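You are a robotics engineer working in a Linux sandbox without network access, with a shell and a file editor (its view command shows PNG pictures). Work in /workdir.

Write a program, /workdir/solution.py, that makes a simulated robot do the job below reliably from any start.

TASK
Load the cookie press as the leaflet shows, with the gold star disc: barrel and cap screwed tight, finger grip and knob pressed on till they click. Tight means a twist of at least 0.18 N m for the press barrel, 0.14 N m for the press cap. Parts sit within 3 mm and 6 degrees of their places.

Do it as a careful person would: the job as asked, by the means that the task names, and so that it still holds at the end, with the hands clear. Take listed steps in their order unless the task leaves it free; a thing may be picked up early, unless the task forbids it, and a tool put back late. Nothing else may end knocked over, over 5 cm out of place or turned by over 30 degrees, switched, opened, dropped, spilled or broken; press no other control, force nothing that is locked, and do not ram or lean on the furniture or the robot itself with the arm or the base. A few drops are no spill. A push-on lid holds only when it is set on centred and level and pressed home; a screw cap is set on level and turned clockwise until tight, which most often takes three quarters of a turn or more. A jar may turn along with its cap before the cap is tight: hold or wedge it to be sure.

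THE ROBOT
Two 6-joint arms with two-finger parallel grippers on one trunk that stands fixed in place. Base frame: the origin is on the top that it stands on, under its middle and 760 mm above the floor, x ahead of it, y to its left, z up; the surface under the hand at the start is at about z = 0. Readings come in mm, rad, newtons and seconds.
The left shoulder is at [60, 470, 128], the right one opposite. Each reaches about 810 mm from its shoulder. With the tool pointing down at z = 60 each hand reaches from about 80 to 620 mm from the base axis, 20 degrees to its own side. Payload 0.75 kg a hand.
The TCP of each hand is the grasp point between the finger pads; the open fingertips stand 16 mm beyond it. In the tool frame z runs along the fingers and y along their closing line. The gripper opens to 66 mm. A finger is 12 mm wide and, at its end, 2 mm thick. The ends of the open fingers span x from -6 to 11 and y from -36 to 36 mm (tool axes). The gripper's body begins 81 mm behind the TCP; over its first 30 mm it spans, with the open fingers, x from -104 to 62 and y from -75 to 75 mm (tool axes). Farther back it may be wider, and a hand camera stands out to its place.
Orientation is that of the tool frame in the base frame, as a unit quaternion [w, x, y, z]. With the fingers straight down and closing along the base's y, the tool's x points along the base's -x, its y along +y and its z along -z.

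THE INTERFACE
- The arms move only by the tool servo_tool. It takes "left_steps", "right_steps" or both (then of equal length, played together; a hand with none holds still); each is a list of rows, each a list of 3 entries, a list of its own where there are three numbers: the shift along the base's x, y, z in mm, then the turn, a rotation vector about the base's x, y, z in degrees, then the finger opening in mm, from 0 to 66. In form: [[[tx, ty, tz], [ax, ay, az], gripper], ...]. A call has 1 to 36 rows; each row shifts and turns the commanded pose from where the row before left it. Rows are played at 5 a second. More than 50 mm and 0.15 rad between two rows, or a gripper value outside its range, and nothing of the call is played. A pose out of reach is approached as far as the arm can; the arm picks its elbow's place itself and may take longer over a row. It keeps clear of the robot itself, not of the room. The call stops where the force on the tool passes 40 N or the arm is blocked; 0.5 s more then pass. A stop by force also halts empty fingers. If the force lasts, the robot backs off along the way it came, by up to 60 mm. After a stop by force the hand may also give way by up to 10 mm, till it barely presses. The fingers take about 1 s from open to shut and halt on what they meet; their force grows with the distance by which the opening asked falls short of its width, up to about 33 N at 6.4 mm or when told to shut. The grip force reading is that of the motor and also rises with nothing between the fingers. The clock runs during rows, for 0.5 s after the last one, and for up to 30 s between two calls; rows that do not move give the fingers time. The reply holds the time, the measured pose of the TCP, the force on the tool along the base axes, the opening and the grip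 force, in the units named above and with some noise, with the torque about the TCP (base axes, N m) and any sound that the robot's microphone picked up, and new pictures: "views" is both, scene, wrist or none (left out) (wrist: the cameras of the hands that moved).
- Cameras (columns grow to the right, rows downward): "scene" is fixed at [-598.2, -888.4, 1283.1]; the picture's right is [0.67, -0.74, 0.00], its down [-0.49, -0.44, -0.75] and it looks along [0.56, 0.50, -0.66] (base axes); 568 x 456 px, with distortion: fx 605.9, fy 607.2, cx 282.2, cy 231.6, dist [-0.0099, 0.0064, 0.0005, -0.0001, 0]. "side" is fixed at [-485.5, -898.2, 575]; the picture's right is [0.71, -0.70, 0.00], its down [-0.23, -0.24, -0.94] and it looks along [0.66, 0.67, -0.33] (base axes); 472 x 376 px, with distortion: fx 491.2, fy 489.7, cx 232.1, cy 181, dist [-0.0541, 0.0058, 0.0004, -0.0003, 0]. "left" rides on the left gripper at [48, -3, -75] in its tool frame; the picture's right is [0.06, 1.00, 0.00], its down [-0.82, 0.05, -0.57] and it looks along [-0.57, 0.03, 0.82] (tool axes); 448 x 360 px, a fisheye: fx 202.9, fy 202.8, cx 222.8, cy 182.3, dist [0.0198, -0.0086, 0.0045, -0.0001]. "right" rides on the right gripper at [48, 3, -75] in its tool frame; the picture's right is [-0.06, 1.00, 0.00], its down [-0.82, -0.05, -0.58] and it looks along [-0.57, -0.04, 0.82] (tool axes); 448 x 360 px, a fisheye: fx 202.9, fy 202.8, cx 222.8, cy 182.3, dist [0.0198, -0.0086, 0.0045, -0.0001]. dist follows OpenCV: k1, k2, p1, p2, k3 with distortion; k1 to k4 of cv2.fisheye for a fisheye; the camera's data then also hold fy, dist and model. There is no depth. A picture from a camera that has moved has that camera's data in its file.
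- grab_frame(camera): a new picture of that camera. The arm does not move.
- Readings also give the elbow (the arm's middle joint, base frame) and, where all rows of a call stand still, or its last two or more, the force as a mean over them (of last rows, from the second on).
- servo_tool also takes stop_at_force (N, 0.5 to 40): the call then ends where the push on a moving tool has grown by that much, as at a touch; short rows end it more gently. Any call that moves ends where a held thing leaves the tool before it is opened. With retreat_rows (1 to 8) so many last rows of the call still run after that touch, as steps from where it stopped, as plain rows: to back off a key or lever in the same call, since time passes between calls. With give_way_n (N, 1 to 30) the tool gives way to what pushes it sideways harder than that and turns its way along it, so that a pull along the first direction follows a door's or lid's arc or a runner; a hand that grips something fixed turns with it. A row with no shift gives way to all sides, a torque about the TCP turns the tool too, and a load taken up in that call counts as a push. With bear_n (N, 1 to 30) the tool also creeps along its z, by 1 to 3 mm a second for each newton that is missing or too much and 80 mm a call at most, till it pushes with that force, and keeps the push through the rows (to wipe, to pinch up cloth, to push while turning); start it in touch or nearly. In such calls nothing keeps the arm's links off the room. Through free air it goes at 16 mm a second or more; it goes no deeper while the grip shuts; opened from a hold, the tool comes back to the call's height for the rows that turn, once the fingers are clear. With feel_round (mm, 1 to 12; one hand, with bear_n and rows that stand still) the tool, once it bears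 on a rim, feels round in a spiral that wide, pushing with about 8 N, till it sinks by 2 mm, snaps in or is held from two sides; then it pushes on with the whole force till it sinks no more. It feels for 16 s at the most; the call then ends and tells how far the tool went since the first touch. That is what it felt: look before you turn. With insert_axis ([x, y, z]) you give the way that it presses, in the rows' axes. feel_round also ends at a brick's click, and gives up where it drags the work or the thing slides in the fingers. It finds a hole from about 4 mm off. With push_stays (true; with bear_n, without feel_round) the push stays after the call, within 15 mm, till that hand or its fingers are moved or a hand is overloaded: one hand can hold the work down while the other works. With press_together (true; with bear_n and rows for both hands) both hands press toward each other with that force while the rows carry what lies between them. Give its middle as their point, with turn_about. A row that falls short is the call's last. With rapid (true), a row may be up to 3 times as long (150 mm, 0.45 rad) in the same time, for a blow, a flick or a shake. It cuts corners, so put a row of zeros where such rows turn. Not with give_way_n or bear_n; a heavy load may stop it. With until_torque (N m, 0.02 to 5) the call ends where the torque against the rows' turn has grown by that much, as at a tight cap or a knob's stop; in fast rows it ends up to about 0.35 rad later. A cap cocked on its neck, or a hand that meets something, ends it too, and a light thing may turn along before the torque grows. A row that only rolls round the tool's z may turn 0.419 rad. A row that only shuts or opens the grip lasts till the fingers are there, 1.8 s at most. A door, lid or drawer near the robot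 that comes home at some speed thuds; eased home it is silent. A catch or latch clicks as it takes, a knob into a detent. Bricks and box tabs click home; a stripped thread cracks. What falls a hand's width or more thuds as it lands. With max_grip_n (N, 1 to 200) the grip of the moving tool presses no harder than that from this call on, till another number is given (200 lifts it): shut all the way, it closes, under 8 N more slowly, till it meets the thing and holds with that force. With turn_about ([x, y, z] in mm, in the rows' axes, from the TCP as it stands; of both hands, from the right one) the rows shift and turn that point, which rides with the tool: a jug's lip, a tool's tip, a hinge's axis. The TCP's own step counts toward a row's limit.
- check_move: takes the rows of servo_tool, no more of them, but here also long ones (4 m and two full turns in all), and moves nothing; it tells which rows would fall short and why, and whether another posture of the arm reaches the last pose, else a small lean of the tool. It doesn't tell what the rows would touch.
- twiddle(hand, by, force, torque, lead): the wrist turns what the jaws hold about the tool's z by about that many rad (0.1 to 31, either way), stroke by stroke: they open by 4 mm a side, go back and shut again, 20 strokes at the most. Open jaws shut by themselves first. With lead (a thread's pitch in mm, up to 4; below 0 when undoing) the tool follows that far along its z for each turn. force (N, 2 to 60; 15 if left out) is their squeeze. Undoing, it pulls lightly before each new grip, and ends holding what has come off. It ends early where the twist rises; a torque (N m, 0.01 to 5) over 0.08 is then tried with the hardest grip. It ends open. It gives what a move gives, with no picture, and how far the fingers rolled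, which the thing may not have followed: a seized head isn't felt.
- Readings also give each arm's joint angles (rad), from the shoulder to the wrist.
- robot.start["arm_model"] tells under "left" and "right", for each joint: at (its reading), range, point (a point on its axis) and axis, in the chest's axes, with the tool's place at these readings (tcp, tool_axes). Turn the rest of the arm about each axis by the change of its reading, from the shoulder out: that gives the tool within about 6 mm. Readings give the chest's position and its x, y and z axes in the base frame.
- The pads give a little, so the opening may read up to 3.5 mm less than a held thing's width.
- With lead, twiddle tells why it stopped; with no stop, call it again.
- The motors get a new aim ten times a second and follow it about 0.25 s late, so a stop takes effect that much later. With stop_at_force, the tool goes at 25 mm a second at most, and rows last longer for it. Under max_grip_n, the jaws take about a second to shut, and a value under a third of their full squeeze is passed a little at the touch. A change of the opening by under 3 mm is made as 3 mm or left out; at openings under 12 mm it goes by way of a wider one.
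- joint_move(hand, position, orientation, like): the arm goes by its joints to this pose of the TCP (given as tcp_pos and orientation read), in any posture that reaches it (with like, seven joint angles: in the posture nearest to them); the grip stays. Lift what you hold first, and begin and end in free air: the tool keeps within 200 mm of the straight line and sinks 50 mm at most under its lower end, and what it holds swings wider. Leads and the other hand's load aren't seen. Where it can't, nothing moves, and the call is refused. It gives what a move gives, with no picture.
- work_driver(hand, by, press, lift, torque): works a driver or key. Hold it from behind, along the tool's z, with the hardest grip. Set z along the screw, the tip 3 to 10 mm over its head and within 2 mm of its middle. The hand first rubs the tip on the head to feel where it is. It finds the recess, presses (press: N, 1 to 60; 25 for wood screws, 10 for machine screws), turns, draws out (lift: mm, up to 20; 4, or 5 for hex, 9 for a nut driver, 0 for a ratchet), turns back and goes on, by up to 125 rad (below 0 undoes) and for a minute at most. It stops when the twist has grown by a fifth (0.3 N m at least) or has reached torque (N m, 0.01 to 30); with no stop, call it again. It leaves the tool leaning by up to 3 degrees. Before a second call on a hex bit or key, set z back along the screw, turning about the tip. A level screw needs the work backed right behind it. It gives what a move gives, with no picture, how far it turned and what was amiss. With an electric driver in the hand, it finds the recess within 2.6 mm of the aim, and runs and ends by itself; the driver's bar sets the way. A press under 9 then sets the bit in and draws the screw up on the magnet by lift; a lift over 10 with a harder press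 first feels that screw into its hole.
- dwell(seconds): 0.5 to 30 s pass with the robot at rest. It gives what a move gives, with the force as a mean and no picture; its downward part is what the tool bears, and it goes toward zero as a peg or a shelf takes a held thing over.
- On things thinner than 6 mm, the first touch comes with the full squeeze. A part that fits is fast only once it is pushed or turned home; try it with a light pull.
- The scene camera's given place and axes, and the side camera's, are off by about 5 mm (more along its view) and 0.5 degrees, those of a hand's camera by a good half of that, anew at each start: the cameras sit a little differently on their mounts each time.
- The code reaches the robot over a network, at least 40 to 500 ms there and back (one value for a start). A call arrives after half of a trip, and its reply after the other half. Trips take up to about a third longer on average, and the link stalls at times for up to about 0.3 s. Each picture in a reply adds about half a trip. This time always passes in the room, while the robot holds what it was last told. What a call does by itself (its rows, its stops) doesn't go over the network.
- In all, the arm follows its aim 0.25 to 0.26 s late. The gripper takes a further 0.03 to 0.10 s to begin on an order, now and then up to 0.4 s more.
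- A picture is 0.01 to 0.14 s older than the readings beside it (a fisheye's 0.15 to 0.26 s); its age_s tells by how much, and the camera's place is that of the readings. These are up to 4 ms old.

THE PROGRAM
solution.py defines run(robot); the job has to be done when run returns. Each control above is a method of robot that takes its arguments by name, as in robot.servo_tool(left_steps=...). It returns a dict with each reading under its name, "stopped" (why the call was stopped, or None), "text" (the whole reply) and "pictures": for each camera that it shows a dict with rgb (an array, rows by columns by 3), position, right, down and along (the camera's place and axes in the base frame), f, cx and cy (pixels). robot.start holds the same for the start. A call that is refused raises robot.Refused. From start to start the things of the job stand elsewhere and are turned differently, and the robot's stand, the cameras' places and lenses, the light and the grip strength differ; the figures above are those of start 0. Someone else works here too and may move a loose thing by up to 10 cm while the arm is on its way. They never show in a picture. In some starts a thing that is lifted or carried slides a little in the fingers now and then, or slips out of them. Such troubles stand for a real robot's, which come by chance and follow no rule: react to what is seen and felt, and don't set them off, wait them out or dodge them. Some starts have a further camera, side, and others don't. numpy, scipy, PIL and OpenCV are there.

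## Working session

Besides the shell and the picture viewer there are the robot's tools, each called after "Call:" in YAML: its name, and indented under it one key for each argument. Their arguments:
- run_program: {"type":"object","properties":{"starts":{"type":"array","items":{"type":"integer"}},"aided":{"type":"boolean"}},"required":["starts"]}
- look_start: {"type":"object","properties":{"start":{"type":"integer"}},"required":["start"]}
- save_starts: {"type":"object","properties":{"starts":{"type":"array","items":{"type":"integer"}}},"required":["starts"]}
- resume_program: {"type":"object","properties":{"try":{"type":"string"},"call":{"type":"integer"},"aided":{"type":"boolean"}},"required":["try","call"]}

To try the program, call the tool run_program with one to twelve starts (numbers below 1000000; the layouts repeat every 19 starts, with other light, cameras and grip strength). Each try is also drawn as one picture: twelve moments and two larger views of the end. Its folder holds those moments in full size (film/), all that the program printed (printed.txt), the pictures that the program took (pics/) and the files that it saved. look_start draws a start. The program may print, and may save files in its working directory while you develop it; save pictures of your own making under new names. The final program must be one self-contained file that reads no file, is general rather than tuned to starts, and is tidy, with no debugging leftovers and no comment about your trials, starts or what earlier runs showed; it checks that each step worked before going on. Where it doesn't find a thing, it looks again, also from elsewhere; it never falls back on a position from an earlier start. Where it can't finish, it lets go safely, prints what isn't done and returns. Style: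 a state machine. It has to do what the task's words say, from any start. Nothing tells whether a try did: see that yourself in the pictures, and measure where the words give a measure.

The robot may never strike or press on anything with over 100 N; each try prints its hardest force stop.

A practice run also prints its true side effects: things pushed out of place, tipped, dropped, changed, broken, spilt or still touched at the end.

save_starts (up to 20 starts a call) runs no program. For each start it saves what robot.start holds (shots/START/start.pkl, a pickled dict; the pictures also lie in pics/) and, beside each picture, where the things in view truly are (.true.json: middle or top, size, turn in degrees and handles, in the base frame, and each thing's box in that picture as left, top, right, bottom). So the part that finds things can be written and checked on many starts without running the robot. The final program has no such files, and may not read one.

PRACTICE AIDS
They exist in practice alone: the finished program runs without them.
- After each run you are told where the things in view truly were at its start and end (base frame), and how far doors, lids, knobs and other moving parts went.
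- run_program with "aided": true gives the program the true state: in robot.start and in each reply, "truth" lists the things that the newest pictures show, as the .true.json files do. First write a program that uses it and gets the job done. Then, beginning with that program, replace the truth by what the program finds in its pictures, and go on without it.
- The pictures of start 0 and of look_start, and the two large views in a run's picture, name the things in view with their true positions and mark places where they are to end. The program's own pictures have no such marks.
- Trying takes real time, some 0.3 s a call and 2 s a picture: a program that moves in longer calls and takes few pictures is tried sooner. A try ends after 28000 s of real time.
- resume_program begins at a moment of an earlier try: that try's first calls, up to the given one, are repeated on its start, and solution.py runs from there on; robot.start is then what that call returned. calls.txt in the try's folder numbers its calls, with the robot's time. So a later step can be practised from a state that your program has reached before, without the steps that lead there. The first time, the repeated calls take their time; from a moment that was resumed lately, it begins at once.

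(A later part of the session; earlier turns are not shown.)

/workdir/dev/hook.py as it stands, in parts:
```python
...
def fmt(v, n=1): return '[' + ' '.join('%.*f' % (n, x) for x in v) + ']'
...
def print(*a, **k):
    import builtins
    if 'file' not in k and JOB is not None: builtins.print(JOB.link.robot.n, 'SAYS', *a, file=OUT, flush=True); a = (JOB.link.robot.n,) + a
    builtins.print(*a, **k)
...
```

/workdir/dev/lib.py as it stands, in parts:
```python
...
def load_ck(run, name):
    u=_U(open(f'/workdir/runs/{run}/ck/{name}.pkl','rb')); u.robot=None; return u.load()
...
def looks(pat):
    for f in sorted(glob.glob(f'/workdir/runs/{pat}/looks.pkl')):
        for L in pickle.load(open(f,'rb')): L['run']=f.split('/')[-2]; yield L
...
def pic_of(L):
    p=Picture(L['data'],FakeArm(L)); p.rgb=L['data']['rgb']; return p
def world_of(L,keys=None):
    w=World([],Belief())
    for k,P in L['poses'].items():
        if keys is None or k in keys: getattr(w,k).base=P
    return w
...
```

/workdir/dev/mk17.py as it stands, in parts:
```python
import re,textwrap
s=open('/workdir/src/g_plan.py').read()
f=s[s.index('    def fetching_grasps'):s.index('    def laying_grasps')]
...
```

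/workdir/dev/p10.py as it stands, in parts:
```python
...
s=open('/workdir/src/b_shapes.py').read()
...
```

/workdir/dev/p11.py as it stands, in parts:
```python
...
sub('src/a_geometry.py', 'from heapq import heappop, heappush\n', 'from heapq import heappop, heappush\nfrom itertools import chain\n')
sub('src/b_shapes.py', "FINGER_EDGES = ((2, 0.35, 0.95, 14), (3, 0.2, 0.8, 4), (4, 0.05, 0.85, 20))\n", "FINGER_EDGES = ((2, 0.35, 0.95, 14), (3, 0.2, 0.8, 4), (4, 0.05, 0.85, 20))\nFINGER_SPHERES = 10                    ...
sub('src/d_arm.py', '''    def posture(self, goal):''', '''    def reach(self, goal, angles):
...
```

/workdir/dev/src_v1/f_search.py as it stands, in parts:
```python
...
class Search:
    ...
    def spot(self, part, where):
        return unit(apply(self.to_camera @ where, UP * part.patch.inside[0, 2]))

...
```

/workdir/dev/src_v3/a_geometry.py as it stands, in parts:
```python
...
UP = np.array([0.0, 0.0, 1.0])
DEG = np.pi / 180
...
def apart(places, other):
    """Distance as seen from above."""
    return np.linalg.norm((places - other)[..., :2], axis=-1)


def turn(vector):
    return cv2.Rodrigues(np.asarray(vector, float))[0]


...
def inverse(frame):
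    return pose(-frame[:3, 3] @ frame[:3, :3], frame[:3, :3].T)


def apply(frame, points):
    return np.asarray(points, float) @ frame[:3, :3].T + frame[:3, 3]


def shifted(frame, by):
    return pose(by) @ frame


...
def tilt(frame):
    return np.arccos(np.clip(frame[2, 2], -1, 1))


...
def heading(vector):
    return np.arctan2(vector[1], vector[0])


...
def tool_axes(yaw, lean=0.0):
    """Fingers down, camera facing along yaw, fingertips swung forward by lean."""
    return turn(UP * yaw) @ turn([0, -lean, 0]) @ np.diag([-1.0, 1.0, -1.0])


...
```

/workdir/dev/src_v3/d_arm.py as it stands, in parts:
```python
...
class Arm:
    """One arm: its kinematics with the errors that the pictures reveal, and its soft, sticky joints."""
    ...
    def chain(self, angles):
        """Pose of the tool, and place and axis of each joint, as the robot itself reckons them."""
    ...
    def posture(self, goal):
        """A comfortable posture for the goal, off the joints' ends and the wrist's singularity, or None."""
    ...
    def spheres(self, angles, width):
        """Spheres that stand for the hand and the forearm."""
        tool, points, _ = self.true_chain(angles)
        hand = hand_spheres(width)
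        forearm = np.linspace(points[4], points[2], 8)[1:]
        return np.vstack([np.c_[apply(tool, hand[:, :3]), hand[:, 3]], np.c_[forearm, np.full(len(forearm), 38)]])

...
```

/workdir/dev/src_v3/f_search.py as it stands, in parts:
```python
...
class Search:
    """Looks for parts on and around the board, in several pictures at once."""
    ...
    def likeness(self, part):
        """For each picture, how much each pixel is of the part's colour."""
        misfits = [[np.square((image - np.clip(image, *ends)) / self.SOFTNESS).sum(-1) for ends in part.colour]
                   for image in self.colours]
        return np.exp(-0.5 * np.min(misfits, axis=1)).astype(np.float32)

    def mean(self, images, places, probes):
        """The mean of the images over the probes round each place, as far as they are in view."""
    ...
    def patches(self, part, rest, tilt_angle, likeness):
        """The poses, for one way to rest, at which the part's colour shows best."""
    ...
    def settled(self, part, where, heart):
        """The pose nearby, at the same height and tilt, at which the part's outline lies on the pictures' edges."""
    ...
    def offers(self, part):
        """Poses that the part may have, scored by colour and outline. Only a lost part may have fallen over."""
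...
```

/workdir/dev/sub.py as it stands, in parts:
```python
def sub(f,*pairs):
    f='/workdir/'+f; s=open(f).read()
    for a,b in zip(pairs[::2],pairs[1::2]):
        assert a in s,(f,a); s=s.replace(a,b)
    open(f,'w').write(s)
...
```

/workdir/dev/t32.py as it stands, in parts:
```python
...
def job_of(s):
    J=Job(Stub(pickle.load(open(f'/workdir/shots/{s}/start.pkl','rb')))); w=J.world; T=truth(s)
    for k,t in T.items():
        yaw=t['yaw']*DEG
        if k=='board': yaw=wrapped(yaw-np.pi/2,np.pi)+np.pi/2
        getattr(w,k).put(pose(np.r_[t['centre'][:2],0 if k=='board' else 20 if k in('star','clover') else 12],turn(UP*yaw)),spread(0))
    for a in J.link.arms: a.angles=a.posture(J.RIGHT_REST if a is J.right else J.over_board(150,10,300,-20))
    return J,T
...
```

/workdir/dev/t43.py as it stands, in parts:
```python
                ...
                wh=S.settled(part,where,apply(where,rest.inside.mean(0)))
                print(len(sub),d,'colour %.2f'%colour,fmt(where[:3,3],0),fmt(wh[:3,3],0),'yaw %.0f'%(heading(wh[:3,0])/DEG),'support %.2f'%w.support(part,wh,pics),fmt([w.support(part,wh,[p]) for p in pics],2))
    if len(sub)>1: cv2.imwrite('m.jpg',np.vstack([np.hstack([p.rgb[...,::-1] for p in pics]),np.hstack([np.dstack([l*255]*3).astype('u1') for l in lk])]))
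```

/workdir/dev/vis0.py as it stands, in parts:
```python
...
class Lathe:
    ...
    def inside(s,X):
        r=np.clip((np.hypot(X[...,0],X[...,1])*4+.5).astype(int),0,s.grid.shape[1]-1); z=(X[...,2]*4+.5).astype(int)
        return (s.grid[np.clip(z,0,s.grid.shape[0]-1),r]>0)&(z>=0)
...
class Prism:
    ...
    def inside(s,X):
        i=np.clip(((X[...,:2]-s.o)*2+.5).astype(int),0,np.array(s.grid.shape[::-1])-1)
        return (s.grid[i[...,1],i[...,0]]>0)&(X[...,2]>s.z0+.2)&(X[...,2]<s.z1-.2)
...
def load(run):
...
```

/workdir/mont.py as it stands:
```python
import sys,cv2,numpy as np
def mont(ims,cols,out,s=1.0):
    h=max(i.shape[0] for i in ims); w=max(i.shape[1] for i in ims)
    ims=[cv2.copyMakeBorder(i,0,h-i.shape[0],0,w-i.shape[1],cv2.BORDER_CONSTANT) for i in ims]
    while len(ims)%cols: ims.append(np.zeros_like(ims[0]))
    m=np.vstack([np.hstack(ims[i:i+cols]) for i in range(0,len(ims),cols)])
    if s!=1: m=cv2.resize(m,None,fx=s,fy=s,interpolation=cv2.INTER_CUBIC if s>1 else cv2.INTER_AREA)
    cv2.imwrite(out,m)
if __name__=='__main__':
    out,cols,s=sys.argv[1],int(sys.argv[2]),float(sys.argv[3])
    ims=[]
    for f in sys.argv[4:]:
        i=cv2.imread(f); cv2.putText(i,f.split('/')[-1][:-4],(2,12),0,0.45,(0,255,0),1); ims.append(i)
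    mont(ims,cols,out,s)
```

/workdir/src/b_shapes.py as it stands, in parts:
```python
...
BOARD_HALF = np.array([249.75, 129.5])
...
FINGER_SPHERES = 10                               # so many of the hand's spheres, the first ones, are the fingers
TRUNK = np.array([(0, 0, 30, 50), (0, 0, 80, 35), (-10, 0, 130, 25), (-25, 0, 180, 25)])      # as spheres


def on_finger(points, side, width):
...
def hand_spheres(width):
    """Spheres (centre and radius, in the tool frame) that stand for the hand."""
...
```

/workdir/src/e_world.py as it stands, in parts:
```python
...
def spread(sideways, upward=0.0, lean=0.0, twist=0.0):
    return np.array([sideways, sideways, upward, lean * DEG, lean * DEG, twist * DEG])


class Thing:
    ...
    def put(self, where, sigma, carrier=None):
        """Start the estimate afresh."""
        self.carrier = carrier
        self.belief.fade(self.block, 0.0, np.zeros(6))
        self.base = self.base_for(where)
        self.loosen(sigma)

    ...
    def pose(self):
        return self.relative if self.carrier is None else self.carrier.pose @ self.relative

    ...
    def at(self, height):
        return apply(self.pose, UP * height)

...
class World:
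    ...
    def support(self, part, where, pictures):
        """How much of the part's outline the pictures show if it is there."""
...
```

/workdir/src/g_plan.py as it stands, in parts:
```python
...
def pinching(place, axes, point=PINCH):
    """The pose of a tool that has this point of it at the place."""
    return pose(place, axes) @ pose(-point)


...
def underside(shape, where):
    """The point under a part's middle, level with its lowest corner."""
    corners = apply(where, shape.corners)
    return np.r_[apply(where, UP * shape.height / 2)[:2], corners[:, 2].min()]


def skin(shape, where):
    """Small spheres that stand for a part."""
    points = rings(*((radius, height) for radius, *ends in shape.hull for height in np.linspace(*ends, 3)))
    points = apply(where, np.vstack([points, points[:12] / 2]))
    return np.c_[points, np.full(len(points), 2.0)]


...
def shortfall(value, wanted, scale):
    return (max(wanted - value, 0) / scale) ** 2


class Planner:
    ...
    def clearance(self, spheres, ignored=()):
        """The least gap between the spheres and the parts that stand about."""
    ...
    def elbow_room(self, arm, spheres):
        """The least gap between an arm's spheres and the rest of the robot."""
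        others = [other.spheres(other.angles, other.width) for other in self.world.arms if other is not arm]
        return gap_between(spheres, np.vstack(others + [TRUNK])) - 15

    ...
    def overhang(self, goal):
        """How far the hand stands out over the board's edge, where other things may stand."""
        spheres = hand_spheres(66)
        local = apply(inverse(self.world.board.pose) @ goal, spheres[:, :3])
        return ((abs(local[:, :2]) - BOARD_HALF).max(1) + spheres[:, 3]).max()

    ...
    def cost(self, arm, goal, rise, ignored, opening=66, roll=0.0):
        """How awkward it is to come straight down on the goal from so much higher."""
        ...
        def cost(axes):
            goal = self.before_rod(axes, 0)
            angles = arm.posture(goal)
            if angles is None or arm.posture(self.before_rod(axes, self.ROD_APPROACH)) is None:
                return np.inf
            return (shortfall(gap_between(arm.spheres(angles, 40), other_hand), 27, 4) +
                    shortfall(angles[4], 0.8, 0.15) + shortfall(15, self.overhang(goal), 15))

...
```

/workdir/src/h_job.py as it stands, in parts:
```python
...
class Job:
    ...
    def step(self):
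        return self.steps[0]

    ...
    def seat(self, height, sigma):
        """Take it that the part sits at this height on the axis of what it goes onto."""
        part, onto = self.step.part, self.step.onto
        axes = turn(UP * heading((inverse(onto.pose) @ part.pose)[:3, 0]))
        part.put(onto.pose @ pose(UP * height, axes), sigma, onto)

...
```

```bash
cd /workdir/dev && cat > by.py <<'E'
from lib import *
def bygap(w,sp):
    l=apply(inverse(w.board.pose),sp[:,:3]); left,far,z,r=l[:,0],-l[:,1],l[:,2],sp[:,3]
    rb=np.interp(z,[0,190,260,318],[43,43,17,17])
    bottle=np.hypot(np.maximum(np.hypot(left-365,far-122)-rb,0),np.maximum(z-318,0))-r
    vase=np.linalg.norm(np.c_[left-345,far-288,z-122],axis=1)-123-r
    plate=np.minimum(np.hypot(np.maximum(np.hypot(left+405,far-85)-100,0),np.maximum(z-22,0)),np.hypot(np.maximum(np.hypot(left+400,far-85)-75,0),np.maximum(z-46,0)))-r
    g=[bottle.min(),vase.min(),plate.min()]; return min(g),'bvp'[int(np.argmin(g))]
E
cat > t45.py <<'E'
import t32,pickle
from by import *
LAY=pickle.load(open('lay.pkl','rb')); t32.truth=lambda s: LAY[s]
out=[]
for seed in range(int(sys.argv[1]),600,2):
    R=np.random.default_rng(seed); J,T=t32.job_of(seed%19)
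    if len(T)<10: continue
    key=['dough','barrel','knob'][seed//2%3]; p=getattr(J.world,key); P=J.planner
    while J.step.part is not p: J.seat(J.step.seat,spread(0)); J.steps.pop(0)
    home=p.place
    for _ in range(500):
        a=R.uniform(0,6.3); spot=home+R.uniform(20,220)*np.array([np.cos(a),np.sin(a),0])
        o=(abs(apply(inverse(J.world.board.pose),spot)[:2])-BOARD_HALF).max(); spot[2]=12*(o<0)
        A=turn(UP*R.uniform(0,6.3))@turn([0,(68 if key=='knob' else 90)*DEG,0]); p.put(pose(spot-underside(p.shape,pose(axes=A)),A),spread(0))
        sk=skin(p.shape,p.pose)
        if P.clearance(sk,[p])>0 and (-40<o<-8 or 18<o<90) and apart(spot,0)>75 and bygap(J.world,sk)[0]>0: break
    opts=[]
    for arm in J.link.arms:
        for hold in J.step.balances:
            for side in (-1,1):
                for lean in range(-50,61,10):
                    G=pinching(p.at(hold.height),tool_axes(heading(p.pose[:3,2]*side),lean*DEG)); rise=p.top+35-p.at(hold.height)[2]
                    c=P.cost(arm,G,rise,[p],hold.opening)
                    if c<np.inf:
                        q=[arm.posture(G),arm.posture(shifted(G,UP*rise))]; sp=np.vstack([arm.spheres(x,hold.opening) for x in q])
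                        loc=np.c_[apply(inverse(J.world.board.pose)@G,hand_spheres(66)[:,:3]),hand_spheres(66)[:,3]]
                        opts.append(dict(arm=arm.side,side=side,lean=lean,cost=c,over=P.overhang(G),gap=bygap(J.world,sp),loc=loc,q=q))
    out.append(dict(seed=seed,key=key,at=apply(inverse(J.world.board.pose),spot),o=o,opts=opts))
pickle.dump(out,open('mc%s.pkl'%sys.argv[1],'wb'))
E
export OMP_NUM_THREADS=1; (python3 t45.py 0 & python3 t45.py 1; wait); cat > t46.py <<'E'
import pickle,numpy as np,collections
from lib import *
C=pickle.load(open('mc0.pkl','rb'))+pickle.load(open('mc1.pkl','rb'))
def ev(name,f):
    S=collections.defaultdict(collections.Counter)
    for c in C:
        o=min(c['opts'],key=f,default=None)
        S[c['key']]['none' if o is None else 'ok' if o['gap'][0]>3 else 'HIT-avoidable' if any(x['gap'][0]>3 for x in c['opts']) else 'hit']+=1
    print(name,{k:dict(sorted(v.items())) for k,v in sorted(S.items())})
base=lambda o:o['cost']-shortfall(15,o['over'],15)
ev('now',lambda o:o['cost'])
def over(o,k):
    l=o['loc']; out=(abs(l[:,:2])-BOARD_HALF).max(1)+l[:,3]; far=-l[:,1]+l[:,3]
    return (out*np.clip(1+k*far/130,0.3,9)).max()
for k in (.3,.6,1): ev('asym%.1f'%k,lambda o:base(o)+shortfall(15,over(o,k),15))
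def l1(o):
    l=o['loc']; return np.maximum(abs(l[:,:2])-BOARD_HALF+l[:,3:],0).sum(1).max()
ev('l1',lambda o:base(o)+shortfall(15,l1(o),15))
E
python3 t46.py
```

```text
now {'barrel': {'HIT-avoidable': 14, 'hit': 9, 'ok': 126}, 'dough': {'HIT-avoidable': 3, 'hit': 9, 'ok': 136}, 'knob': {'HIT-avoidable': 3, 'hit': 5, 'none': 4, 'ok': 135}}
asym0.3 {'barrel': {'HIT-avoidable': 14, 'hit': 9, 'ok': 126}, 'dough': {'HIT-avoidable': 4, 'hit': 9, 'ok': 135}, 'knob': {'HIT-avoidable': 3, 'hit': 5, 'none': 4, 'ok': 135}}
asym0.6 {'barrel': {'HIT-avoidable': 12, 'hit': 9, 'ok': 128}, 'dough': {'HIT-avoidable': 3, 'hit': 9, 'ok': 136}, 'knob': {'HIT-avoidable': 1, 'hit': 5, 'none': 4, 'ok': 137}}
asym1.0 {'barrel': {'HIT-avoidable': 11, 'hit': 9, 'ok': 129}, 'dough': {'HIT-avoidable': 3, 'hit': 9, 'ok': 136}, 'knob': {'HIT-avoidable': 1, 'hit': 5, 'none': 4, 'ok': 137}}
l1 {'barrel': {'HIT-avoidable': 15, 'hit': 9, 'ok': 125}, 'dough': {'HIT-avoidable': 3, 'hit': 9, 'ok': 136}, 'knob': {'HIT-avoidable': 3, 'hit': 5, 'none': 4, 'ok': 135}}
```

```bash
cd /workdir/dev && cat > t47.py <<'E'
from by import *
J,st,T=load_ck('030_start146','213_PICK'); P=J.planner; p=J.step.part; arm=J.left; hold=J.step.balances[0]
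print(arm.limits.T, arm.points, fmt(apply(inverse(J.world.board.pose),[315+5,466-4,0]),0), fmt(apply(inverse(J.world.board.pose),p.at(50)),0))
for side in (-1,1):
    for lean in range(-50,61,10):
        G=pinching(p.at(hold.height),tool_axes(heading(p.pose[:3,2]*side),lean*DEG)); rise=p.top+35-p.at(hold.height)[2]
        c=P.cost(arm,G,rise,[p],hold.opening)
        if c<np.inf:
            q=[arm.posture(G),arm.posture(shifted(G,UP*rise))]; sp=np.vstack([arm.spheres(x,hold.opening) for x in q])
            print(side,lean,'cost %.0f over %.0f gap %.0f'%(c,P.overhang(G),(apart(sp[:,:3],np.array([320,462,0]))-43-sp[:,3]).min()),fmt(q[0],2),fmt(q[1],2),'base %.0f'%(apart(sp[:-7,:3],arm.points[0])-sp[:-7,3])[sp[:-7,2]<200].min())
E
OMP_NUM_THREADS=1 python3 t47.py; cd ..; grep -l "fell short" runs/*/printed.txt | tr '\n' ' '
```

```text
[[-3.05 -1.82  0.03 -3.05 -1.83 -3.05]
 [ 3.05  1.22  3.11  3.05  2.2   3.05]] [[ 60.  470.   80. ]
 [ 60.  470.  128. ]
 [ 33.1 473.6 432.7]
 [219.3 448.4 501.2]
 [312.4 435.8 535.5]
 [311.  435.9 430.8]] [356 -120 -0] [348 -23 21]
-1 -40 cost 78 over 147 gap 40 [1.11 -0.39 2.92 -0.88 0.98 -0.85] [1.11 -0.67 2.81 -0.74 1.25 -1.16] base 46
-1 -30 cost 84 over 151 gap 39 [0.85 -0.52 2.89 -0.72 0.87 -1.25] [0.85 -0.74 2.76 -0.58 1.15 -1.50] base 53
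-1 -20 cost 90 over 156 gap 27 [0.58 -0.56 2.84 -0.47 0.80 -1.71] [0.58 -0.73 2.70 -0.37 1.09 -1.86] base 65
-1 -10 cost 100 over 164 gap 9 [0.34 -0.52 2.77 -0.21 0.81 -2.13] [0.34 -0.67 2.64 -0.17 1.10 -2.20] base 79
-1 0 cost 115 over 174 gap -7 [0.15 -0.43 2.69 -0.01 0.89 -2.45] [0.15 -0.57 2.57 -0.01 1.16 -2.45] base 88
-1 10 cost 130 over 184 gap -24 [0.01 -0.31 2.61 0.12 0.99 -2.66] [0.02 -0.46 2.50 0.10 1.25 -2.63] base 97
-1 20 cost 144 over 194 gap -42 [-0.08 -0.18 2.53 0.19 1.11 -2.80] [-0.08 -0.33 2.43 0.18 1.35 -2.75] base 110
-1 30 cost 159 over 203 gap -46 [-0.15 -0.04 2.45 0.24 1.23 -2.89] [-0.15 -0.19 2.37 0.22 1.45 -2.84] base 126
1 -40 cost 174 over 213 gap -58 [-0.21 0.12 2.36 0.26 1.34 0.18] [-0.21 -0.04 2.30 0.26 1.55 0.24] base 140
1 -30 cost 161 over 205 gap -51 [-0.16 -0.02 2.44 0.23 1.22 0.24] [-0.16 -0.17 2.36 0.22 1.44 0.30] base 140
1 -20 cost 147 over 197 gap -44 [-0.10 -0.16 2.52 0.19 1.10 0.33] [-0.09 -0.30 2.42 0.17 1.34 0.38] base 135
1 -10 cost 132 over 187 gap -33 [-0.00 -0.29 2.60 0.12 0.99 0.46] [-0.00 -0.43 2.49 0.10 1.24 0.50] base 118
1 0 cost 117 over 177 gap -33 [0.12 -0.41 2.68 -0.01 0.88 0.67] [0.12 -0.56 2.56 -0.01 1.15 0.67] base 100
1 10 cost 103 over 167 gap -26 [0.30 -0.51 2.76 -0.20 0.81 0.97] [0.30 -0.66 2.63 -0.16 1.09 0.91] base 84
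1 20 cost 95 over 161 gap -9 [0.53 -0.56 2.83 -0.46 0.80 1.38] [0.53 -0.73 2.69 -0.37 1.08 1.23] base 69
1 30 cost 89 over 155 gap 14 [0.80 -0.54 2.88 -0.71 0.87 1.84] [0.80 -0.74 2.75 -0.58 1.14 1.60] base 57
1 40 cost 84 over 150 gap 38 [1.07 -0.42 2.92 -0.88 0.98 2.25] [1.07 -0.68 2.80 -0.74 1.24 1.94] base 48
1 50 cost 79 over 146 gap 40 [1.29 -0.22 2.93 -0.96 1.08 2.59] [1.29 -0.55 2.85 -0.83 1.34 2.24] base 42
1 60 cost 93 over 142 gap 40 [1.45 0.03 2.91 -0.98 1.15 2.87] [1.45 -0.36 2.87 -0.88 1.41 2.51] base 39
runs/024_start110/printed.txt runs/025_start117/printed.txt runs/029_start130/printed.txt runs/030_start146/printed.txt 
```

```bash
cd /workdir/dev && cat >> t47.py <<'E'
print()
def selfgap(q):
    tool,pts,_=arm.chain(np.array(q)); h=hand_spheres(66); sp=np.c_[apply(tool,h[:,:3]),h[:,3]]
    up=np.c_[np.linspace(pts[1],pts[2],16),np.zeros(16)]; d=np.linalg.norm(sp[:,None,:3]-up[:,:3],axis=2)-sp[:,3:]
    i,j=np.unravel_index(d.argmin(),d.shape); return '%.0f (hand %s up %d) wrist %.0f'%(d.min(),h[i],j,d[-2:].min())
for q in ([1.194,-0.66,2.803,-0.777,1.307,2.053],[1.182,-0.679,2.803,-0.761,1.302,2.012],[1.166,-0.628,2.787,-0.737,1.314,2.035]): print('fail',selfgap(q))
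for side,lean in ((-1,-40),(-1,-30),(-1,-20),(-1,-10),(1,20),(1,30),(1,40)):
    G=pinching(p.at(hold.height),tool_axes(heading(p.pose[:3,2]*side),lean*DEG)); rise=p.top+35-p.at(hold.height)[2]
    print(side,lean,selfgap(arm.posture(G)),selfgap(arm.posture(shifted(G,UP*rise))))
import glob
best=[]
for f in glob.glob('/workdir/runs/0[23][0-9]_*/log.pkl')[::1]:
    if not any(x in f for x in ('024_','022_','023_','030_start14[46]','030_start146')): continue
    for i,(n,k,r) in enumerate(pickle.load(open(f,'rb'))):
        if n=='servo_tool':
            q=np.array(r['left_joint angles'])[Arm.JOINTS]
            if q[2]>2.55: best.append((float(selfgap(q).split()[0]),f[14:27],i,"body" in r['text'],fmt(q,2)))
for b in sorted(best)[:16]: print(b)
E
OMP_NUM_THREADS=1 python3 t47.py | tail -27; grep -a "fell short" ../runs/024_start110/printed.txt
```

```text
1 10 cost 103 over 167 gap -26 [0.30 -0.51 2.76 -0.20 0.81 0.97] [0.30 -0.66 2.63 -0.16 1.09 0.91] base 84
1 20 cost 95 over 161 gap -9 [0.53 -0.56 2.83 -0.46 0.80 1.38] [0.53 -0.73 2.69 -0.37 1.08 1.23] base 69
1 30 cost 89 over 155 gap 14 [0.80 -0.54 2.88 -0.71 0.87 1.84] [0.80 -0.74 2.75 -0.58 1.14 1.60] base 57
1 40 cost 84 over 150 gap 38 [1.07 -0.42 2.92 -0.88 0.98 2.25] [1.07 -0.68 2.80 -0.74 1.24 1.94] base 48
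1 50 cost 79 over 146 gap 40 [1.29 -0.22 2.93 -0.96 1.08 2.59] [1.29 -0.55 2.85 -0.83 1.34 2.24] base 42
1 60 cost 93 over 142 gap 40 [1.45 0.03 2.91 -0.98 1.15 2.87] [1.45 -0.36 2.87 -0.88 1.41 2.51] base 39

fail 51 (hand [  15.   52. -104.   25.] up 0) wrist 88
fail 51 (hand [  15.   52. -104.   25.] up 0) wrist 87
fail 52 (hand [  15.   52. -104.   25.] up 0) wrist 90
-1 -40 47 (hand [ -15.  -52. -104.   25.] up 0) wrist 68 49 (hand [ -15.  -52. -104.   25.] up 0) wrist 86
-1 -30 52 (hand [ -15.  -52. -104.   25.] up 0) wrist 75 62 (hand [ -15.  -52. -104.   25.] up 0) wrist 99
-1 -20 62 (hand [ -15.  -52. -104.   25.] up 0) wrist 88 77 (hand [ -84.  -10. -108.   22.] up 0) wrist 113
-1 -10 72 (hand [ -84.  -10. -108.   22.] up 0) wrist 104 86 (hand [ -84.  -10. -108.   22.] up 0) wrist 128
1 20 67 (hand [  15.   52. -104.   25.] up 0) wrist 91 82 (hand [  15.   52. -104.   25.] up 0) wrist 116
1 30 55 (hand [  15.   52. -104.   25.] up 0) wrist 78 67 (hand [  15.   52. -104.   25.] up 0) wrist 102
1 40 48 (hand [  15.   52. -104.   25.] up 0) wrist 69 53 (hand [  15.   52. -104.   25.] up 0) wrist 88
(51.0, '030_start146/', 214, False, '[1.19 -0.66 2.80 -0.78 1.31 2.05]')
(51.0, '030_start146/', 216, True, '[1.19 -0.66 2.80 -0.78 1.31 2.05]')
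(51.0, '030_start146/', 217, False, '[1.19 -0.66 2.80 -0.78 1.31 2.05]')
(51.0, '030_start146/', 229, False, '[1.20 -0.67 2.80 -0.77 1.31 2.05]')
(51.0, '030_start146/', 231, True, '[1.20 -0.67 2.80 -0.77 1.31 2.05]')
(51.0, '030_start146/', 232, False, '[1.20 -0.67 2.80 -0.77 1.31 2.05]')
(51.0, '030_start146/', 244, True, '[1.18 -0.68 2.80 -0.76 1.30 2.01]')
(51.0, '030_start146/', 245, False, '[1.18 -0.68 2.80 -0.76 1.30 2.01]')
(52.0, '030_start146/', 257, True, '[1.17 -0.63 2.79 -0.74 1.31 2.04]')
(52.0, '030_start146/', 258, False, '[1.17 -0.63 2.79 -0.74 1.31 2.04]')
820 Setback: the left arm fell short.
```

```bash
cd /workdir && python3 - <<'E'
import sys; sys.path.insert(0,'/workdir/dev')
from sub import sub
sub('src/g_plan.py','np.vstack(others + [TRUNK])) - 15','np.vstack(others + [TRUNK, np.r_[arm.shoulder, SHOULDER_RADIUS]])) - 15')
sub('src/b_shapes.py','''(-25, 0, 180, 25)])      # as spheres
''','''(-25, 0, 180, 25)])      # as spheres
SHOULDER_RADIUS = 37
''')
E
cd dev; OMP_NUM_THREADS=1 python3 t47.py | head -12; cd ..; dev/dbg.sh 030_start144 60 300 | grep "==\|SAYS" | cut -c1-110; grep "look barrel" runs/030_start144/dbg.txt | awk '{print $1,$4,$5,$6,$7,$8}' | sed -n '8,50p' | tr '\n' ';'
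```

```text
[[-3.05 -1.82  0.03 -3.05 -1.83 -3.05]
 [ 3.05  1.22  3.11  3.05  2.2   3.05]] [[ 60.  470.   80. ]
 [ 60.  470.  128. ]
 [ 33.1 473.6 432.7]
 [219.3 448.4 501.2]
 [312.4 435.8 535.5]
 [311.  435.9 430.8]] [356 -120 -0] [348 -23 21]
-1 -30 cost 107 over 151 gap 39 [0.85 -0.52 2.89 -0.72 0.87 -1.25] [0.85 -0.74 2.76 -0.58 1.15 -1.50] base 53
-1 -20 cost 96 over 156 gap 27 [0.58 -0.56 2.84 -0.47 0.80 -1.71] [0.58 -0.73 2.70 -0.37 1.09 -1.86] base 65
-1 -10 cost 100 over 164 gap 9 [0.34 -0.52 2.77 -0.21 0.81 -2.13] [0.34 -0.67 2.64 -0.17 1.10 -2.20] base 79
-1 0 cost 115 over 174 gap -7 [0.15 -0.43 2.69 -0.01 0.89 -2.45] [0.15 -0.57 2.57 -0.01 1.16 -2.45] base 88
-1 10 cost 130 over 184 gap -24 [0.01 -0.31 2.61 0.12 0.99 -2.66] [0.02 -0.46 2.50 0.10 1.25 -2.63] base 97
== CARRY barrel t 119 call 68 cpu 17
70 SAYS Setback: the barrel slid in the fingers.
== RECOVER barrel t 122 call 70 cpu 18
== STAND barrel t 125 call 72 cpu 18
== RECOVER barrel t 147 call 86 cpu 19
== SURVEY barrel t 152 call 89 cpu 19
== PLAN barrel t 176 call 99 cpu 28
== PICK barrel t 176 call 99 cpu 28
== CARRY barrel t 208 call 119 cpu 30
124 SAYS Setback: the left arm stopped in row 9 (left hand): the held thing left the tool; the commanded pose 
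== RECOVER barrel t 221 call 124 cpu 31
== SURVEY barrel t 229 call 128 cpu 31
141 SAYS Setback: the barrel isn't where it seemed to be.
== RECOVER barrel t 267 call 141 cpu 45
== SURVEY barrel t 275 call 144 cpu 45
== PLAN barrel t 338 call 162 cpu 74
== PICK barrel t 338 call 162 cpu 74
== CARRY barrel t 368 call 182 cpu 76
== FIT barrel t 380 call 187 cpu 78
== SCREW barrel t 402 call 202 cpu 79
== CHECK barrel t 543 call 276 cpu 81
== PLAN dough t 551 call 278 cpu 81
== PICK dough t 551 call 278 cpu 82
== CARRY dough t 582 call 293 cpu 85
294 SAYS Setback: the left arm stopped in row 9 (left hand): the held thing left the tool; the commanded pose 
== RECOVER dough t 585 call 294 cpu 85
== SURVEY dough t 593 call 298 cpu 85
74 [281.3 225.6 43.3] t0.1 a0.73;97 [281.2 225.8 12.0] t0.0 a0.93;101 [281.0 226.0 12.0] t0.0 a0.83;103 [281.0 226.1 12.0] t0.0 a0.80;115 [281.0 226.2 12.0] t0.0 a0.75;117 [280.6 226.1 12.0] t0.2 a0.81;119 [280.5 226.6 39.9] t0.2 a0.78;121 [281.2 226.1 68.8] t0.3 a0.80;123 [238.2 172.0 68.4] t1.6 a0.75;138 [65.7 54.7 25.3] t90.0 a-1.00;156 [35.6 -21.4 25.3] t90.0 a0.56;158 [33.2 -40.6 25.3] t90.0 a0.59;160 [230.5 169.7 12.0] t0.0 a0.84;164 [230.7 169.8 12.0] t0.0 a0.99;166 [230.7 169.7 12.0] t0.0 a0.91;178 [230.7 169.7 12.0] t0.0 a0.79;180 [230.6 169.6 12.1] t0.1 a0.68;182 [230.4 170.7 39.3] t0.7 a0.75;184 [230.0 171.2 68.9] t0.7 a0.77;186 [195.0 111.1 69.9] t1.6 a0.74;187 [195.0 111.1 69.9] t1.6 a0.77;189 [194.2 111.4 55.2] t0.2 a0.82;195 [193.9 111.6 42.5] t0.2 a0.81;211 [193.7 111.2 30.2] t0.0 a0.83;225 [193.9 112.3 28.3] t0.1 a0.86;229 [193.7 112.3 28.4] t0.1 a0.75;250 [193.1 114.6 26.6] t0.2 a0.81;254 [193.0 114.6 26.7] t0.1 a0.78;278 [189.6 117.5 25.9] t0.3 a0.80;
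```

```bash
cd /workdir/dev && ls ../runs/030_start144/ov | sort -n | awk -F. '$1>124 && $1<163' | tr '\n' ' '; cat > t48.py <<'E'
import sys
from lib import *
run,key=sys.argv[1:3]; lost=np.array(eval(sys.argv[3]),float); calls=list(map(int,sys.argv[4:]))
Ls=[L for L in looks(run) if L['call'] in calls]
w=world_of(Ls[-1]); part=getattr(w,key)
part.base=None; part.lost_at=lost
pics=[pic_of(L) for L in Ls]; S=Search(w,pics); lk=S.likeness(part)
for rest in part.rests:
    for d in rest.tilts:
        for colour,where in list(S.patches(part,rest,d*DEG,lk))[:5]:
            wh=S.settled(part,where,apply(where,rest.inside.mean(0)))
            print(d,'colour %.2f'%colour,fmt(where[:3,3],0),fmt(wh[:3,3],0),'mid',fmt(apply(wh,UP*part.shape.height/2),0),'support %.2f'%w.support(part,wh,pics),fmt([w.support(part,wh,[p]) for p in pics],2))
cv2.imwrite('m.jpg',np.vstack([np.hstack([p.rgb[...,::-1] for p in pics]),np.hstack([np.dstack([l*255,l*255,l*255*m+60*(1-m)]).astype('u1') for l,m in zip(lk,S.masks)])]))
E
OMP_NUM_THREADS=1 python3 t48.py 030_start144 barrel 230,165,68 130 132 134 136
```

```text
130.jpg 132.jpg 134.jpg 136.jpg 138.jpg 141.jpg 146.jpg 148.jpg 150.jpg 152.jpg 154.jpg 156.jpg 158.jpg 160.jpg 162.jpg 0 colour 0.76 [69 65 -0] [57 65 -0] mid [57 65 57] support 0.40 [0.02 0.00 0.02 0.46]
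0 colour 0.69 [101 327 12] [108 326 12] mid [108 326 70] support 0.34 [0.35 0.01 0.32 0.01]
0 colour 0.68 [186 -165 -0] [180 -167 -0] mid [180 -167 57] support 0.24 [0.26 0.22 0.02 0.00]
0 colour 0.67 [137 -95 12] [133 -96 12] mid [133 -96 69] support 0.22 [0.20 0.31 0.00 0.10]
0 colour 0.65 [91 -65 12] [101 -68 12] mid [101 -68 69] support 0.26 [0.20 0.08 0.00 0.32]
90 colour 0.77 [357 -248 25] [347 -260 25] mid [305 -220 25] support 0.38 [0.40 0.36 0.39 0.00]
90 colour 0.77 [258 -190 25] [269 -178 25] mid [306 -223 25] support 0.33 [0.13 0.05 0.17 0.00]
90 colour 0.73 [381 -261 25] [397 -233 25] mid [339 -233 25] support 0.47 [0.44 0.28 0.68 0.03]
90 colour 0.73 [281 -204 25] [279 -233 25] mid [337 -233 25] support 0.51 [0.07 0.05 0.07 0.49]
90 colour 0.65 [18 -44 25] [2 -39 25] mid [34 9 25] support 0.37 [0.39 0.00 0.28 0.33]
```

View /workdir/dev/m.jpg

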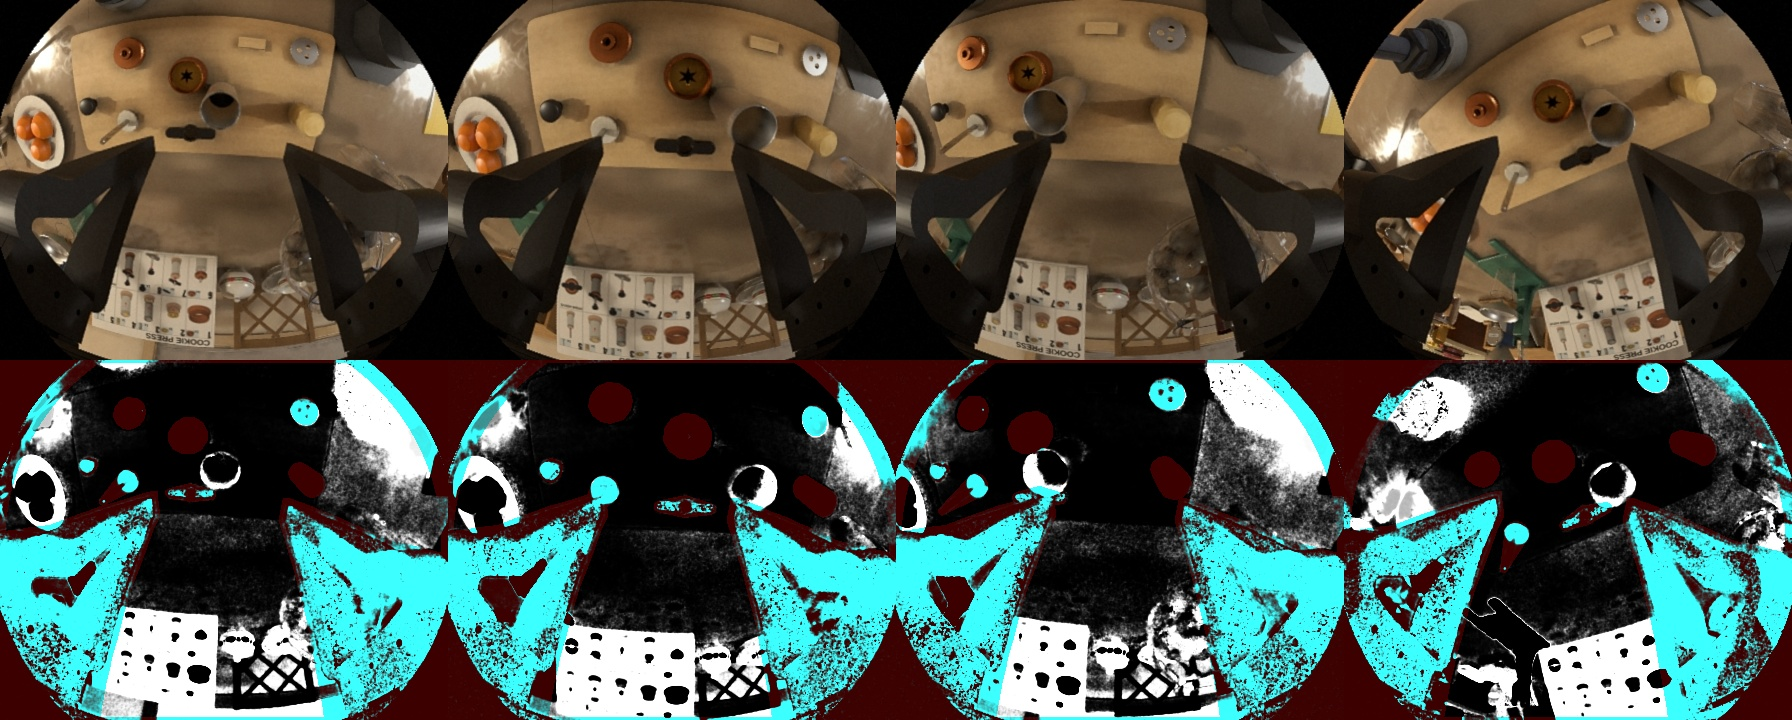

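```bash
cd /workdir/dev && cat t30.py; ls *.pkl; grep -l "insp.pkl" *.py; cp -r ../src src_v4
```

```text
from lib import *
import time
g=[L for L in looks('019_start24') if L['call']>=205]
for V in (g[:3],g[1:4],g[2:5],g[3:7]):
    w=world_of(V[-1],[k for k in V[-1]['poses'] if k!='dough']); T=V[-1]['true']; t0=time.time(); S=Search(w,[pic_of(L) for L in V])
    w.dough.lost_at=np.array([304,226,60.])
    o=sorted(S.offers(w.dough),key=lambda o:-o.score)
    print('%.1fs'%(time.time()-t0),T['dough']['centre'],T['dough']['tilt'],T['dough']['yaw'])
    for x in o[:6]: print('   %.2f'%x.score,fmt(apply(x.where,UP*39),0),fmt(x.where[:3,2],2))
    print({KEY[p.name]:round(float(w.support(p,p.pose,S.pictures)),2) for p in w.known_parts})
by.pkl
cases.pkl
first.pkl
insp.pkl
lay.pkl
mc0.pkl
mc1.pkl
poses0.pkl
poses1.pkl
insp.py
mkinsp.py
```

```bash
cd /workdir/dev && grep -l "cases.pkl\|first.pkl" *.py; cat mkinsp.py; for f in $(grep -l "cases.pkl\|first.pkl" *.py); do echo "--- $f"; cat $f; done | cut -c1-260
```

```text
first.py
mkcases.py
refind.py
# collect inspect cases: last look of a SURVEY with the part unknown and a low hand
from lib import *
C=[]
for f in sorted(glob.glob(f'/workdir/runs/{sys.argv[1]}/looks.pkl')):
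    LK=list(looks(f.split('/')[-2]))
    for i,L in enumerate(LK):
        k=L['step']
        if L['state'].startswith('SURVEY') and k not in L['poses'] and L['tool'][2,3]<205 and i>8 and (i+1==len(LK) or LK[i+1]['state']!=L['state']):
            far=[M for M in LK[:i] if M['state']==L['state']]
            C.append(dict(run=L['run'],call=L['call'],k=k,true=L['true'],poses=L['poses'],far=far,close=[L]))
pickle.dump(C,open('insp.pkl','wb')); print(len(C))
--- first.py
from lib import *
import os
if not os.path.exists('first.pkl'):
    C=[]
    for f in sorted(glob.glob('/workdir/runs/02[12]*/looks.pkl')):
        LK=pickle.load(open(f,'rb')); S=[L for L in LK if L['state']==LK[0]['state'] and L['side']=='left']
        C.append((f.split('/')[-2],S[:3],S[-1]['poses'],len(S)))
    pickle.dump(C,open('first.pkl','wb')); sys.exit()
for run,S,poses,n in pickle.load(open('first.pkl','rb'))[int(sys.argv[1])::2]:
    w=world_of(dict(poses=poses),['board']); pics=[pic_of(L) for L in S]; se=Search(w,pics); out=[]
    for p in w.parts:
        k=KEY[p.name]; O=sorted(se.offers(p),key=lambda o:-o.score); d=lambda o,k=k: np.linalg.norm((o.where-poses[k])[:2,3])
        g=max([o.score for o in O if d(o)<8],default=0); b=max([o.score for o in O if min(d(o,j) for j in poses if j!='board')>28],default=0)
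        thief=max([o.score for o in O if d(o)>28 and min(d(o,j) for j in poses if j!='board')<28],default=0)
        out.append('%s %d/%d/%d'%(k[:3],g*100,b*100,thief*100))
    print(run[9:],n,*out,flush=True)
--- mkcases.py
# collect re-finding cases: survey pictures after each recovery, with the close-up before it
from lib import *
cases=[]
for pat in sys.argv[1:]:
  for f in sorted(glob.glob(f'/workdir/runs/{pat}/dbg.txt')):
    run=f.split('/')[-2]; txt=open(f).read().split('\n')
    ns=[int(l.split()[-3]) for l in txt if l.startswith('== SURVEY')][1:]
    if not ns: continue
    LK=list(looks(run)); fails={int(l.split()[0]) for l in txt if "isn't where it was" in l}; seen=[]
    print(run,'end tilts',{k:t['tilt'] for k,t in LK[-1]['true'].items() if t['tilt']>5})
    for n in ns:
        S=[L for L in LK if L['state']=='SURVEY %d'%n]
        if len(S)<3: continue
        k=S[0]['step']; T=S[-1]['true'][k]; key=(k,tuple(np.round(np.array(T['centre'])/8)))
        if key in seen: continue
        seen.append(key)
        close=[L for L in LK if L['call']>S[-1]['call'] and L['state'].startswith('PICK') and not L['held']][:1]
        close=[L for L in close if np.linalg.norm(np.subtract(L['true'][k]['centre'],T['centre']))<4]
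        cases.append(dict(run=run,n=n,k=k,true=S[-1]['true'],far=S[:4],close=close,poses=S[-1]['poses']))
pickle.dump(cases,open('/workdir/dev/cases.pkl','wb')); print(len(cases))
--- refind.py
from lib import *
import time,os
C=pickle.load(open('/workdir/dev/cases.pkl','rb'))
sel=os.environ.get('K')
for i,c in list(enumerate(C))[int(sys.argv[1])::int(sys.argv[2])]:
    k=c['k']
    if sel and k not in sel: continue
    T=c['true'][k]; b=c['true']['board']; w=world_of(dict(poses=c['poses'])); part=getattr(w,k)
    B=pose([b['centre'][0],b['centre'][1],0],turn(UP*b['yaw']*DEG)); M=w.board.pose
    if abs(wrapped(difference(M,B)[5]))>2: B=B@pose(axes=turn(UP*np.pi))
    tc=apply(M@inverse(B),T['centre']); part.base=None; part.lost_at=tc; out=[]
    for Ls in [c['far'][:3]]+([c['close']+c['far'][:3]] if c['close'] else []):
        pics=[pic_of(L) for L in Ls]; t0=time.time(); offers=sorted(Search(w,pics).offers(part),key=lambda o:-o.score)
        def right(o): return np.linalg.norm((apply(o.where,UP*part.shape.height/2)-tc)[:2])<10 and abs(tilt(o.where)/DEG-T['tilt'])<15
        def show(o): return 'none' if o is None else '%.2f(s%.2f t%d d%d)'%(o.score,w.support(part,o.where,pics),tilt(o.where)/DEG+.5,np.linalg.norm((apply(o.where,UP*part.shape.height/2)-tc)[:2]))
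        g=next((o for o in offers if right(o)),None); bad=next((o for o in offers if not right(o)),None)
        out.append(('   ' if offers and right(offers[0]) else 'XX ')+show(g)+' vs '+show(bad))
    print(i,c['run'][9:],k,'t%d'%T['tilt'],' | '.join(out),'%.0fs'%(time.time()-t0),flush=True)
```

```bash
cd /workdir/dev && cat > mkc2.py <<'E'
from lib import *
cases=[]
for f in sorted(glob.glob('/workdir/runs/0[23][0-9]_*/looks.pkl')):
    run=f.split('/')[-2]; LK=list(looks(run)); seen=[]
    states=[]
    for L in LK:
        if L['state'] not in states: states.append(L['state'])
    for s in [s for s in states if s.startswith('SURVEY')][1:]:
        S=[L for L in LK if L['state']==s]; k=S[0]['step']
        if len(S)<3 or k is None or k in S[0]['poses']: continue
        held=next((i for i,L in enumerate(LK) if L['call']>S[-1]['call'] and L['held']==k),None)
        before=[L for L in LK if L['call']<S[0]['call'] and k in L['poses'] and not L['state'].startswith('SURVEY')]
        if held is None or not before or held in seen or k not in LK[held-1]['poses']: continue
        if len({L['state'] for L in LK[:held] if L['call']>S[-1]['call'] and L['state'].startswith('PICK')})>1: continue
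        seen.append(held)
        cases.append(dict(run=run,s=s,k=k,pose=LK[held-1]['poses'][k],lost=before[-1]['poses'][k][:3,3],far=S[:3],poses=S[2]['poses'],n=len(S)))
pickle.dump(cases,open('c2.pkl','wb')); import collections; print(collections.Counter(c['k'] for c in cases))
E
cat > refind2.py <<'E'
from lib import *
import time,os
C=pickle.load(open('/workdir/dev/c2.pkl','rb')); sel=os.environ.get('K')
for i,c in [x for x in enumerate(C) if not sel or x[1]['k'] in sel][int(sys.argv[1])::2]:
    k=c['k']; w=world_of(dict(poses=c['poses'])); part=getattr(w,k); part.base=None; part.lost_at=c['lost']; tc=apply(c['pose'],UP*part.shape.height/2)
    pics=[pic_of(L) for L in c['far']]; t0=time.time(); offers=sorted(Search(w,pics).offers(part),key=lambda o:-o.score)
    d=lambda o: apart(apply(o.where,UP*part.shape.height/2),tc)
    g=max([o.score for o in offers if d(o)<15],default=0); b=max([o.score for o in offers if d(o)>=15],default=0)
    print('%03d'%i,c['run'][:3],c['run'][9:],k,'t%.0f'%(tilt(c['pose'])/DEG),'d%.0f'%apart(tc,c['lost']),'%.2f/%.2f'%(g,b),'XX' if g<max(b,.43) else '','%.0fs'%(time.time()-t0),flush=True)
E
export OMP_NUM_THREADS=1; python3 mkc2.py; (K=barrel,dough,plunger,grip,star python3 refind2.py 0 > a.txt & K=barrel,dough,plunger,grip,star python3 refind2.py 1 > b.txt; wait); sort a.txt b.txt > base1.txt; cat base1.txt
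```

```text
Counter({'knob': 96, 'cap': 58, 'dough': 44, 'barrel': 9, 'plunger': 8, 'grip': 8, 'star': 4})
001 022 55 dough t90 d54 0.77/0.42  4s
002 022 55 dough t90 d48 0.70/0.41  4s
003 022 58 star t1 d3 0.89/0.18  0s
004 022 59 star t1 d5 0.96/0.26  0s
005 022 59 barrel t0 d1 0.72/0.32  4s
006 022 59 dough t90 d48 0.77/0.45  4s
007 022 60 star t0 d3 0.87/0.27  0s
008 022 60 plunger t0 d0 0.84/0.43  2s
011 022 62 dough t90 d62 0.81/0.46  6s
012 022 62 plunger t100 d235 0.59/0.35  3s
013 022 66 star t1 d2 0.89/0.25  0s
015 022 66 grip t0 d85 0.81/0.33  4s
016 023 76 barrel t0 d1 0.77/0.38  4s
017 023 76 barrel t0 d3 0.71/0.35  4s
018 023 76 barrel t0 d2 0.70/0.30  4s
020 023 76 grip t0 d77 0.85/0.40  5s
023 023 78 plunger t0 d1 0.87/0.41  2s
026 023 80 dough t90 d67 0.82/0.42  3s
027 023 80 dough t90 d39 0.79/0.34  3s
028 023 80 dough t0 d0 0.75/0.36  3s
030 023 80 grip t0 d40 0.90/0.25  4s
033 023 82 barrel t0 d2 0.73/0.26  4s
037 023 83 barrel t0 d9 0.72/0.33  5s
038 023 83 dough t0 d2 0.75/0.44  6s
041 023 83 grip t0 d117 0.59/0.35  5s
045 023 84 plunger t0 d1 0.78/0.28  2s
049 023 86 dough t0 d0 0.60/0.36  5s
053 023 87 barrel t0 d1 0.75/0.43  5s
054 023 87 plunger t0 d3 0.87/0.55  3s
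056 023 87 grip t0 d33 0.82/0.31  5s
062 023 89 dough t0 d1 0.66/0.35  2s
063 023 89 grip t0 d14 0.81/0.23  4s
065 023 90 plunger t0 d2 0.84/0.46  2s
067 023 92 dough t0 d2 0.68/0.38  3s
070 023 93 plunger t0 d1 0.83/0.44  3s
071 023 93 grip t0 d1 0.79/0.36  5s
073 024 100 dough t0 d1 0.65/0.38  3s
081 024 102 dough t90 d56 0.84/0.36  3s
082 024 102 dough t90 d39 0.69/0.27  3s
083 024 102 dough t90 d39 0.72/0.32  3s
084 024 102 dough t0 d2 0.71/0.38  3s
087 024 104 dough t90 d58 0.68/0.28  2s
088 024 104 dough t90 d39 0.67/0.36  3s
089 024 104 dough t0 d2 0.69/0.46  3s
098 024 107 dough t0 d0 0.69/0.41  4s
107 024 108 dough t90 d78 0.73/0.40  3s
108 024 108 dough t90 d41 0.65/0.32  3s
109 024 108 dough t0 d2 0.72/0.39  2s
127 024 110 dough t0 d2 0.71/0.42  4s
128 024 110 dough t0 d109 0.73/0.53  4s
129 024 110 dough t0 d1 0.69/0.29  3s
132 024 111 dough t90 d60 0.73/0.30  3s
133 024 111 dough t0 d2 0.78/0.41  3s
140 024 113 dough t0 d0 0.64/0.32  2s
141 024 113 dough t90 d177 0.59/0.29  2s
142 024 113 dough t0 d2 0.65/0.30  2s
151 024 95 dough t0 d87 0.63/0.28  2s
152 024 95 dough t0 d1 0.70/0.28  2s
160 024 96 dough t0 d1 0.73/0.35  3s
168 024 98 dough t90 d69 0.79/0.29  2s
169 024 98 dough t90 d37 0.53/0.33  3s
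170 024 98 dough t0 d1 0.72/0.36  3s
178 025 119 plunger t0 d3 0.84/0.48  3s
179 025 120 dough t0 d3 0.68/0.42  4s
180 025 121 dough t0 d4 0.70/0.35  3s
181 027 131 dough t0 d74 0.65/0.27  3s
182 027 131 grip t0 d1 0.74/0.27  4s
221 030 144 barrel t0 d1 0.72/0.34  4s
222 030 144 barrel t0 d8 0.00/0.34 XX 4s
223 030 144 dough t90 d59 0.85/0.43  3s
224 030 144 dough t90 d39 0.79/0.32  3s
225 030 144 dough t0 d5 0.76/0.45  3s
226 030 146 dough t0 d6 0.73/0.43  4s
```

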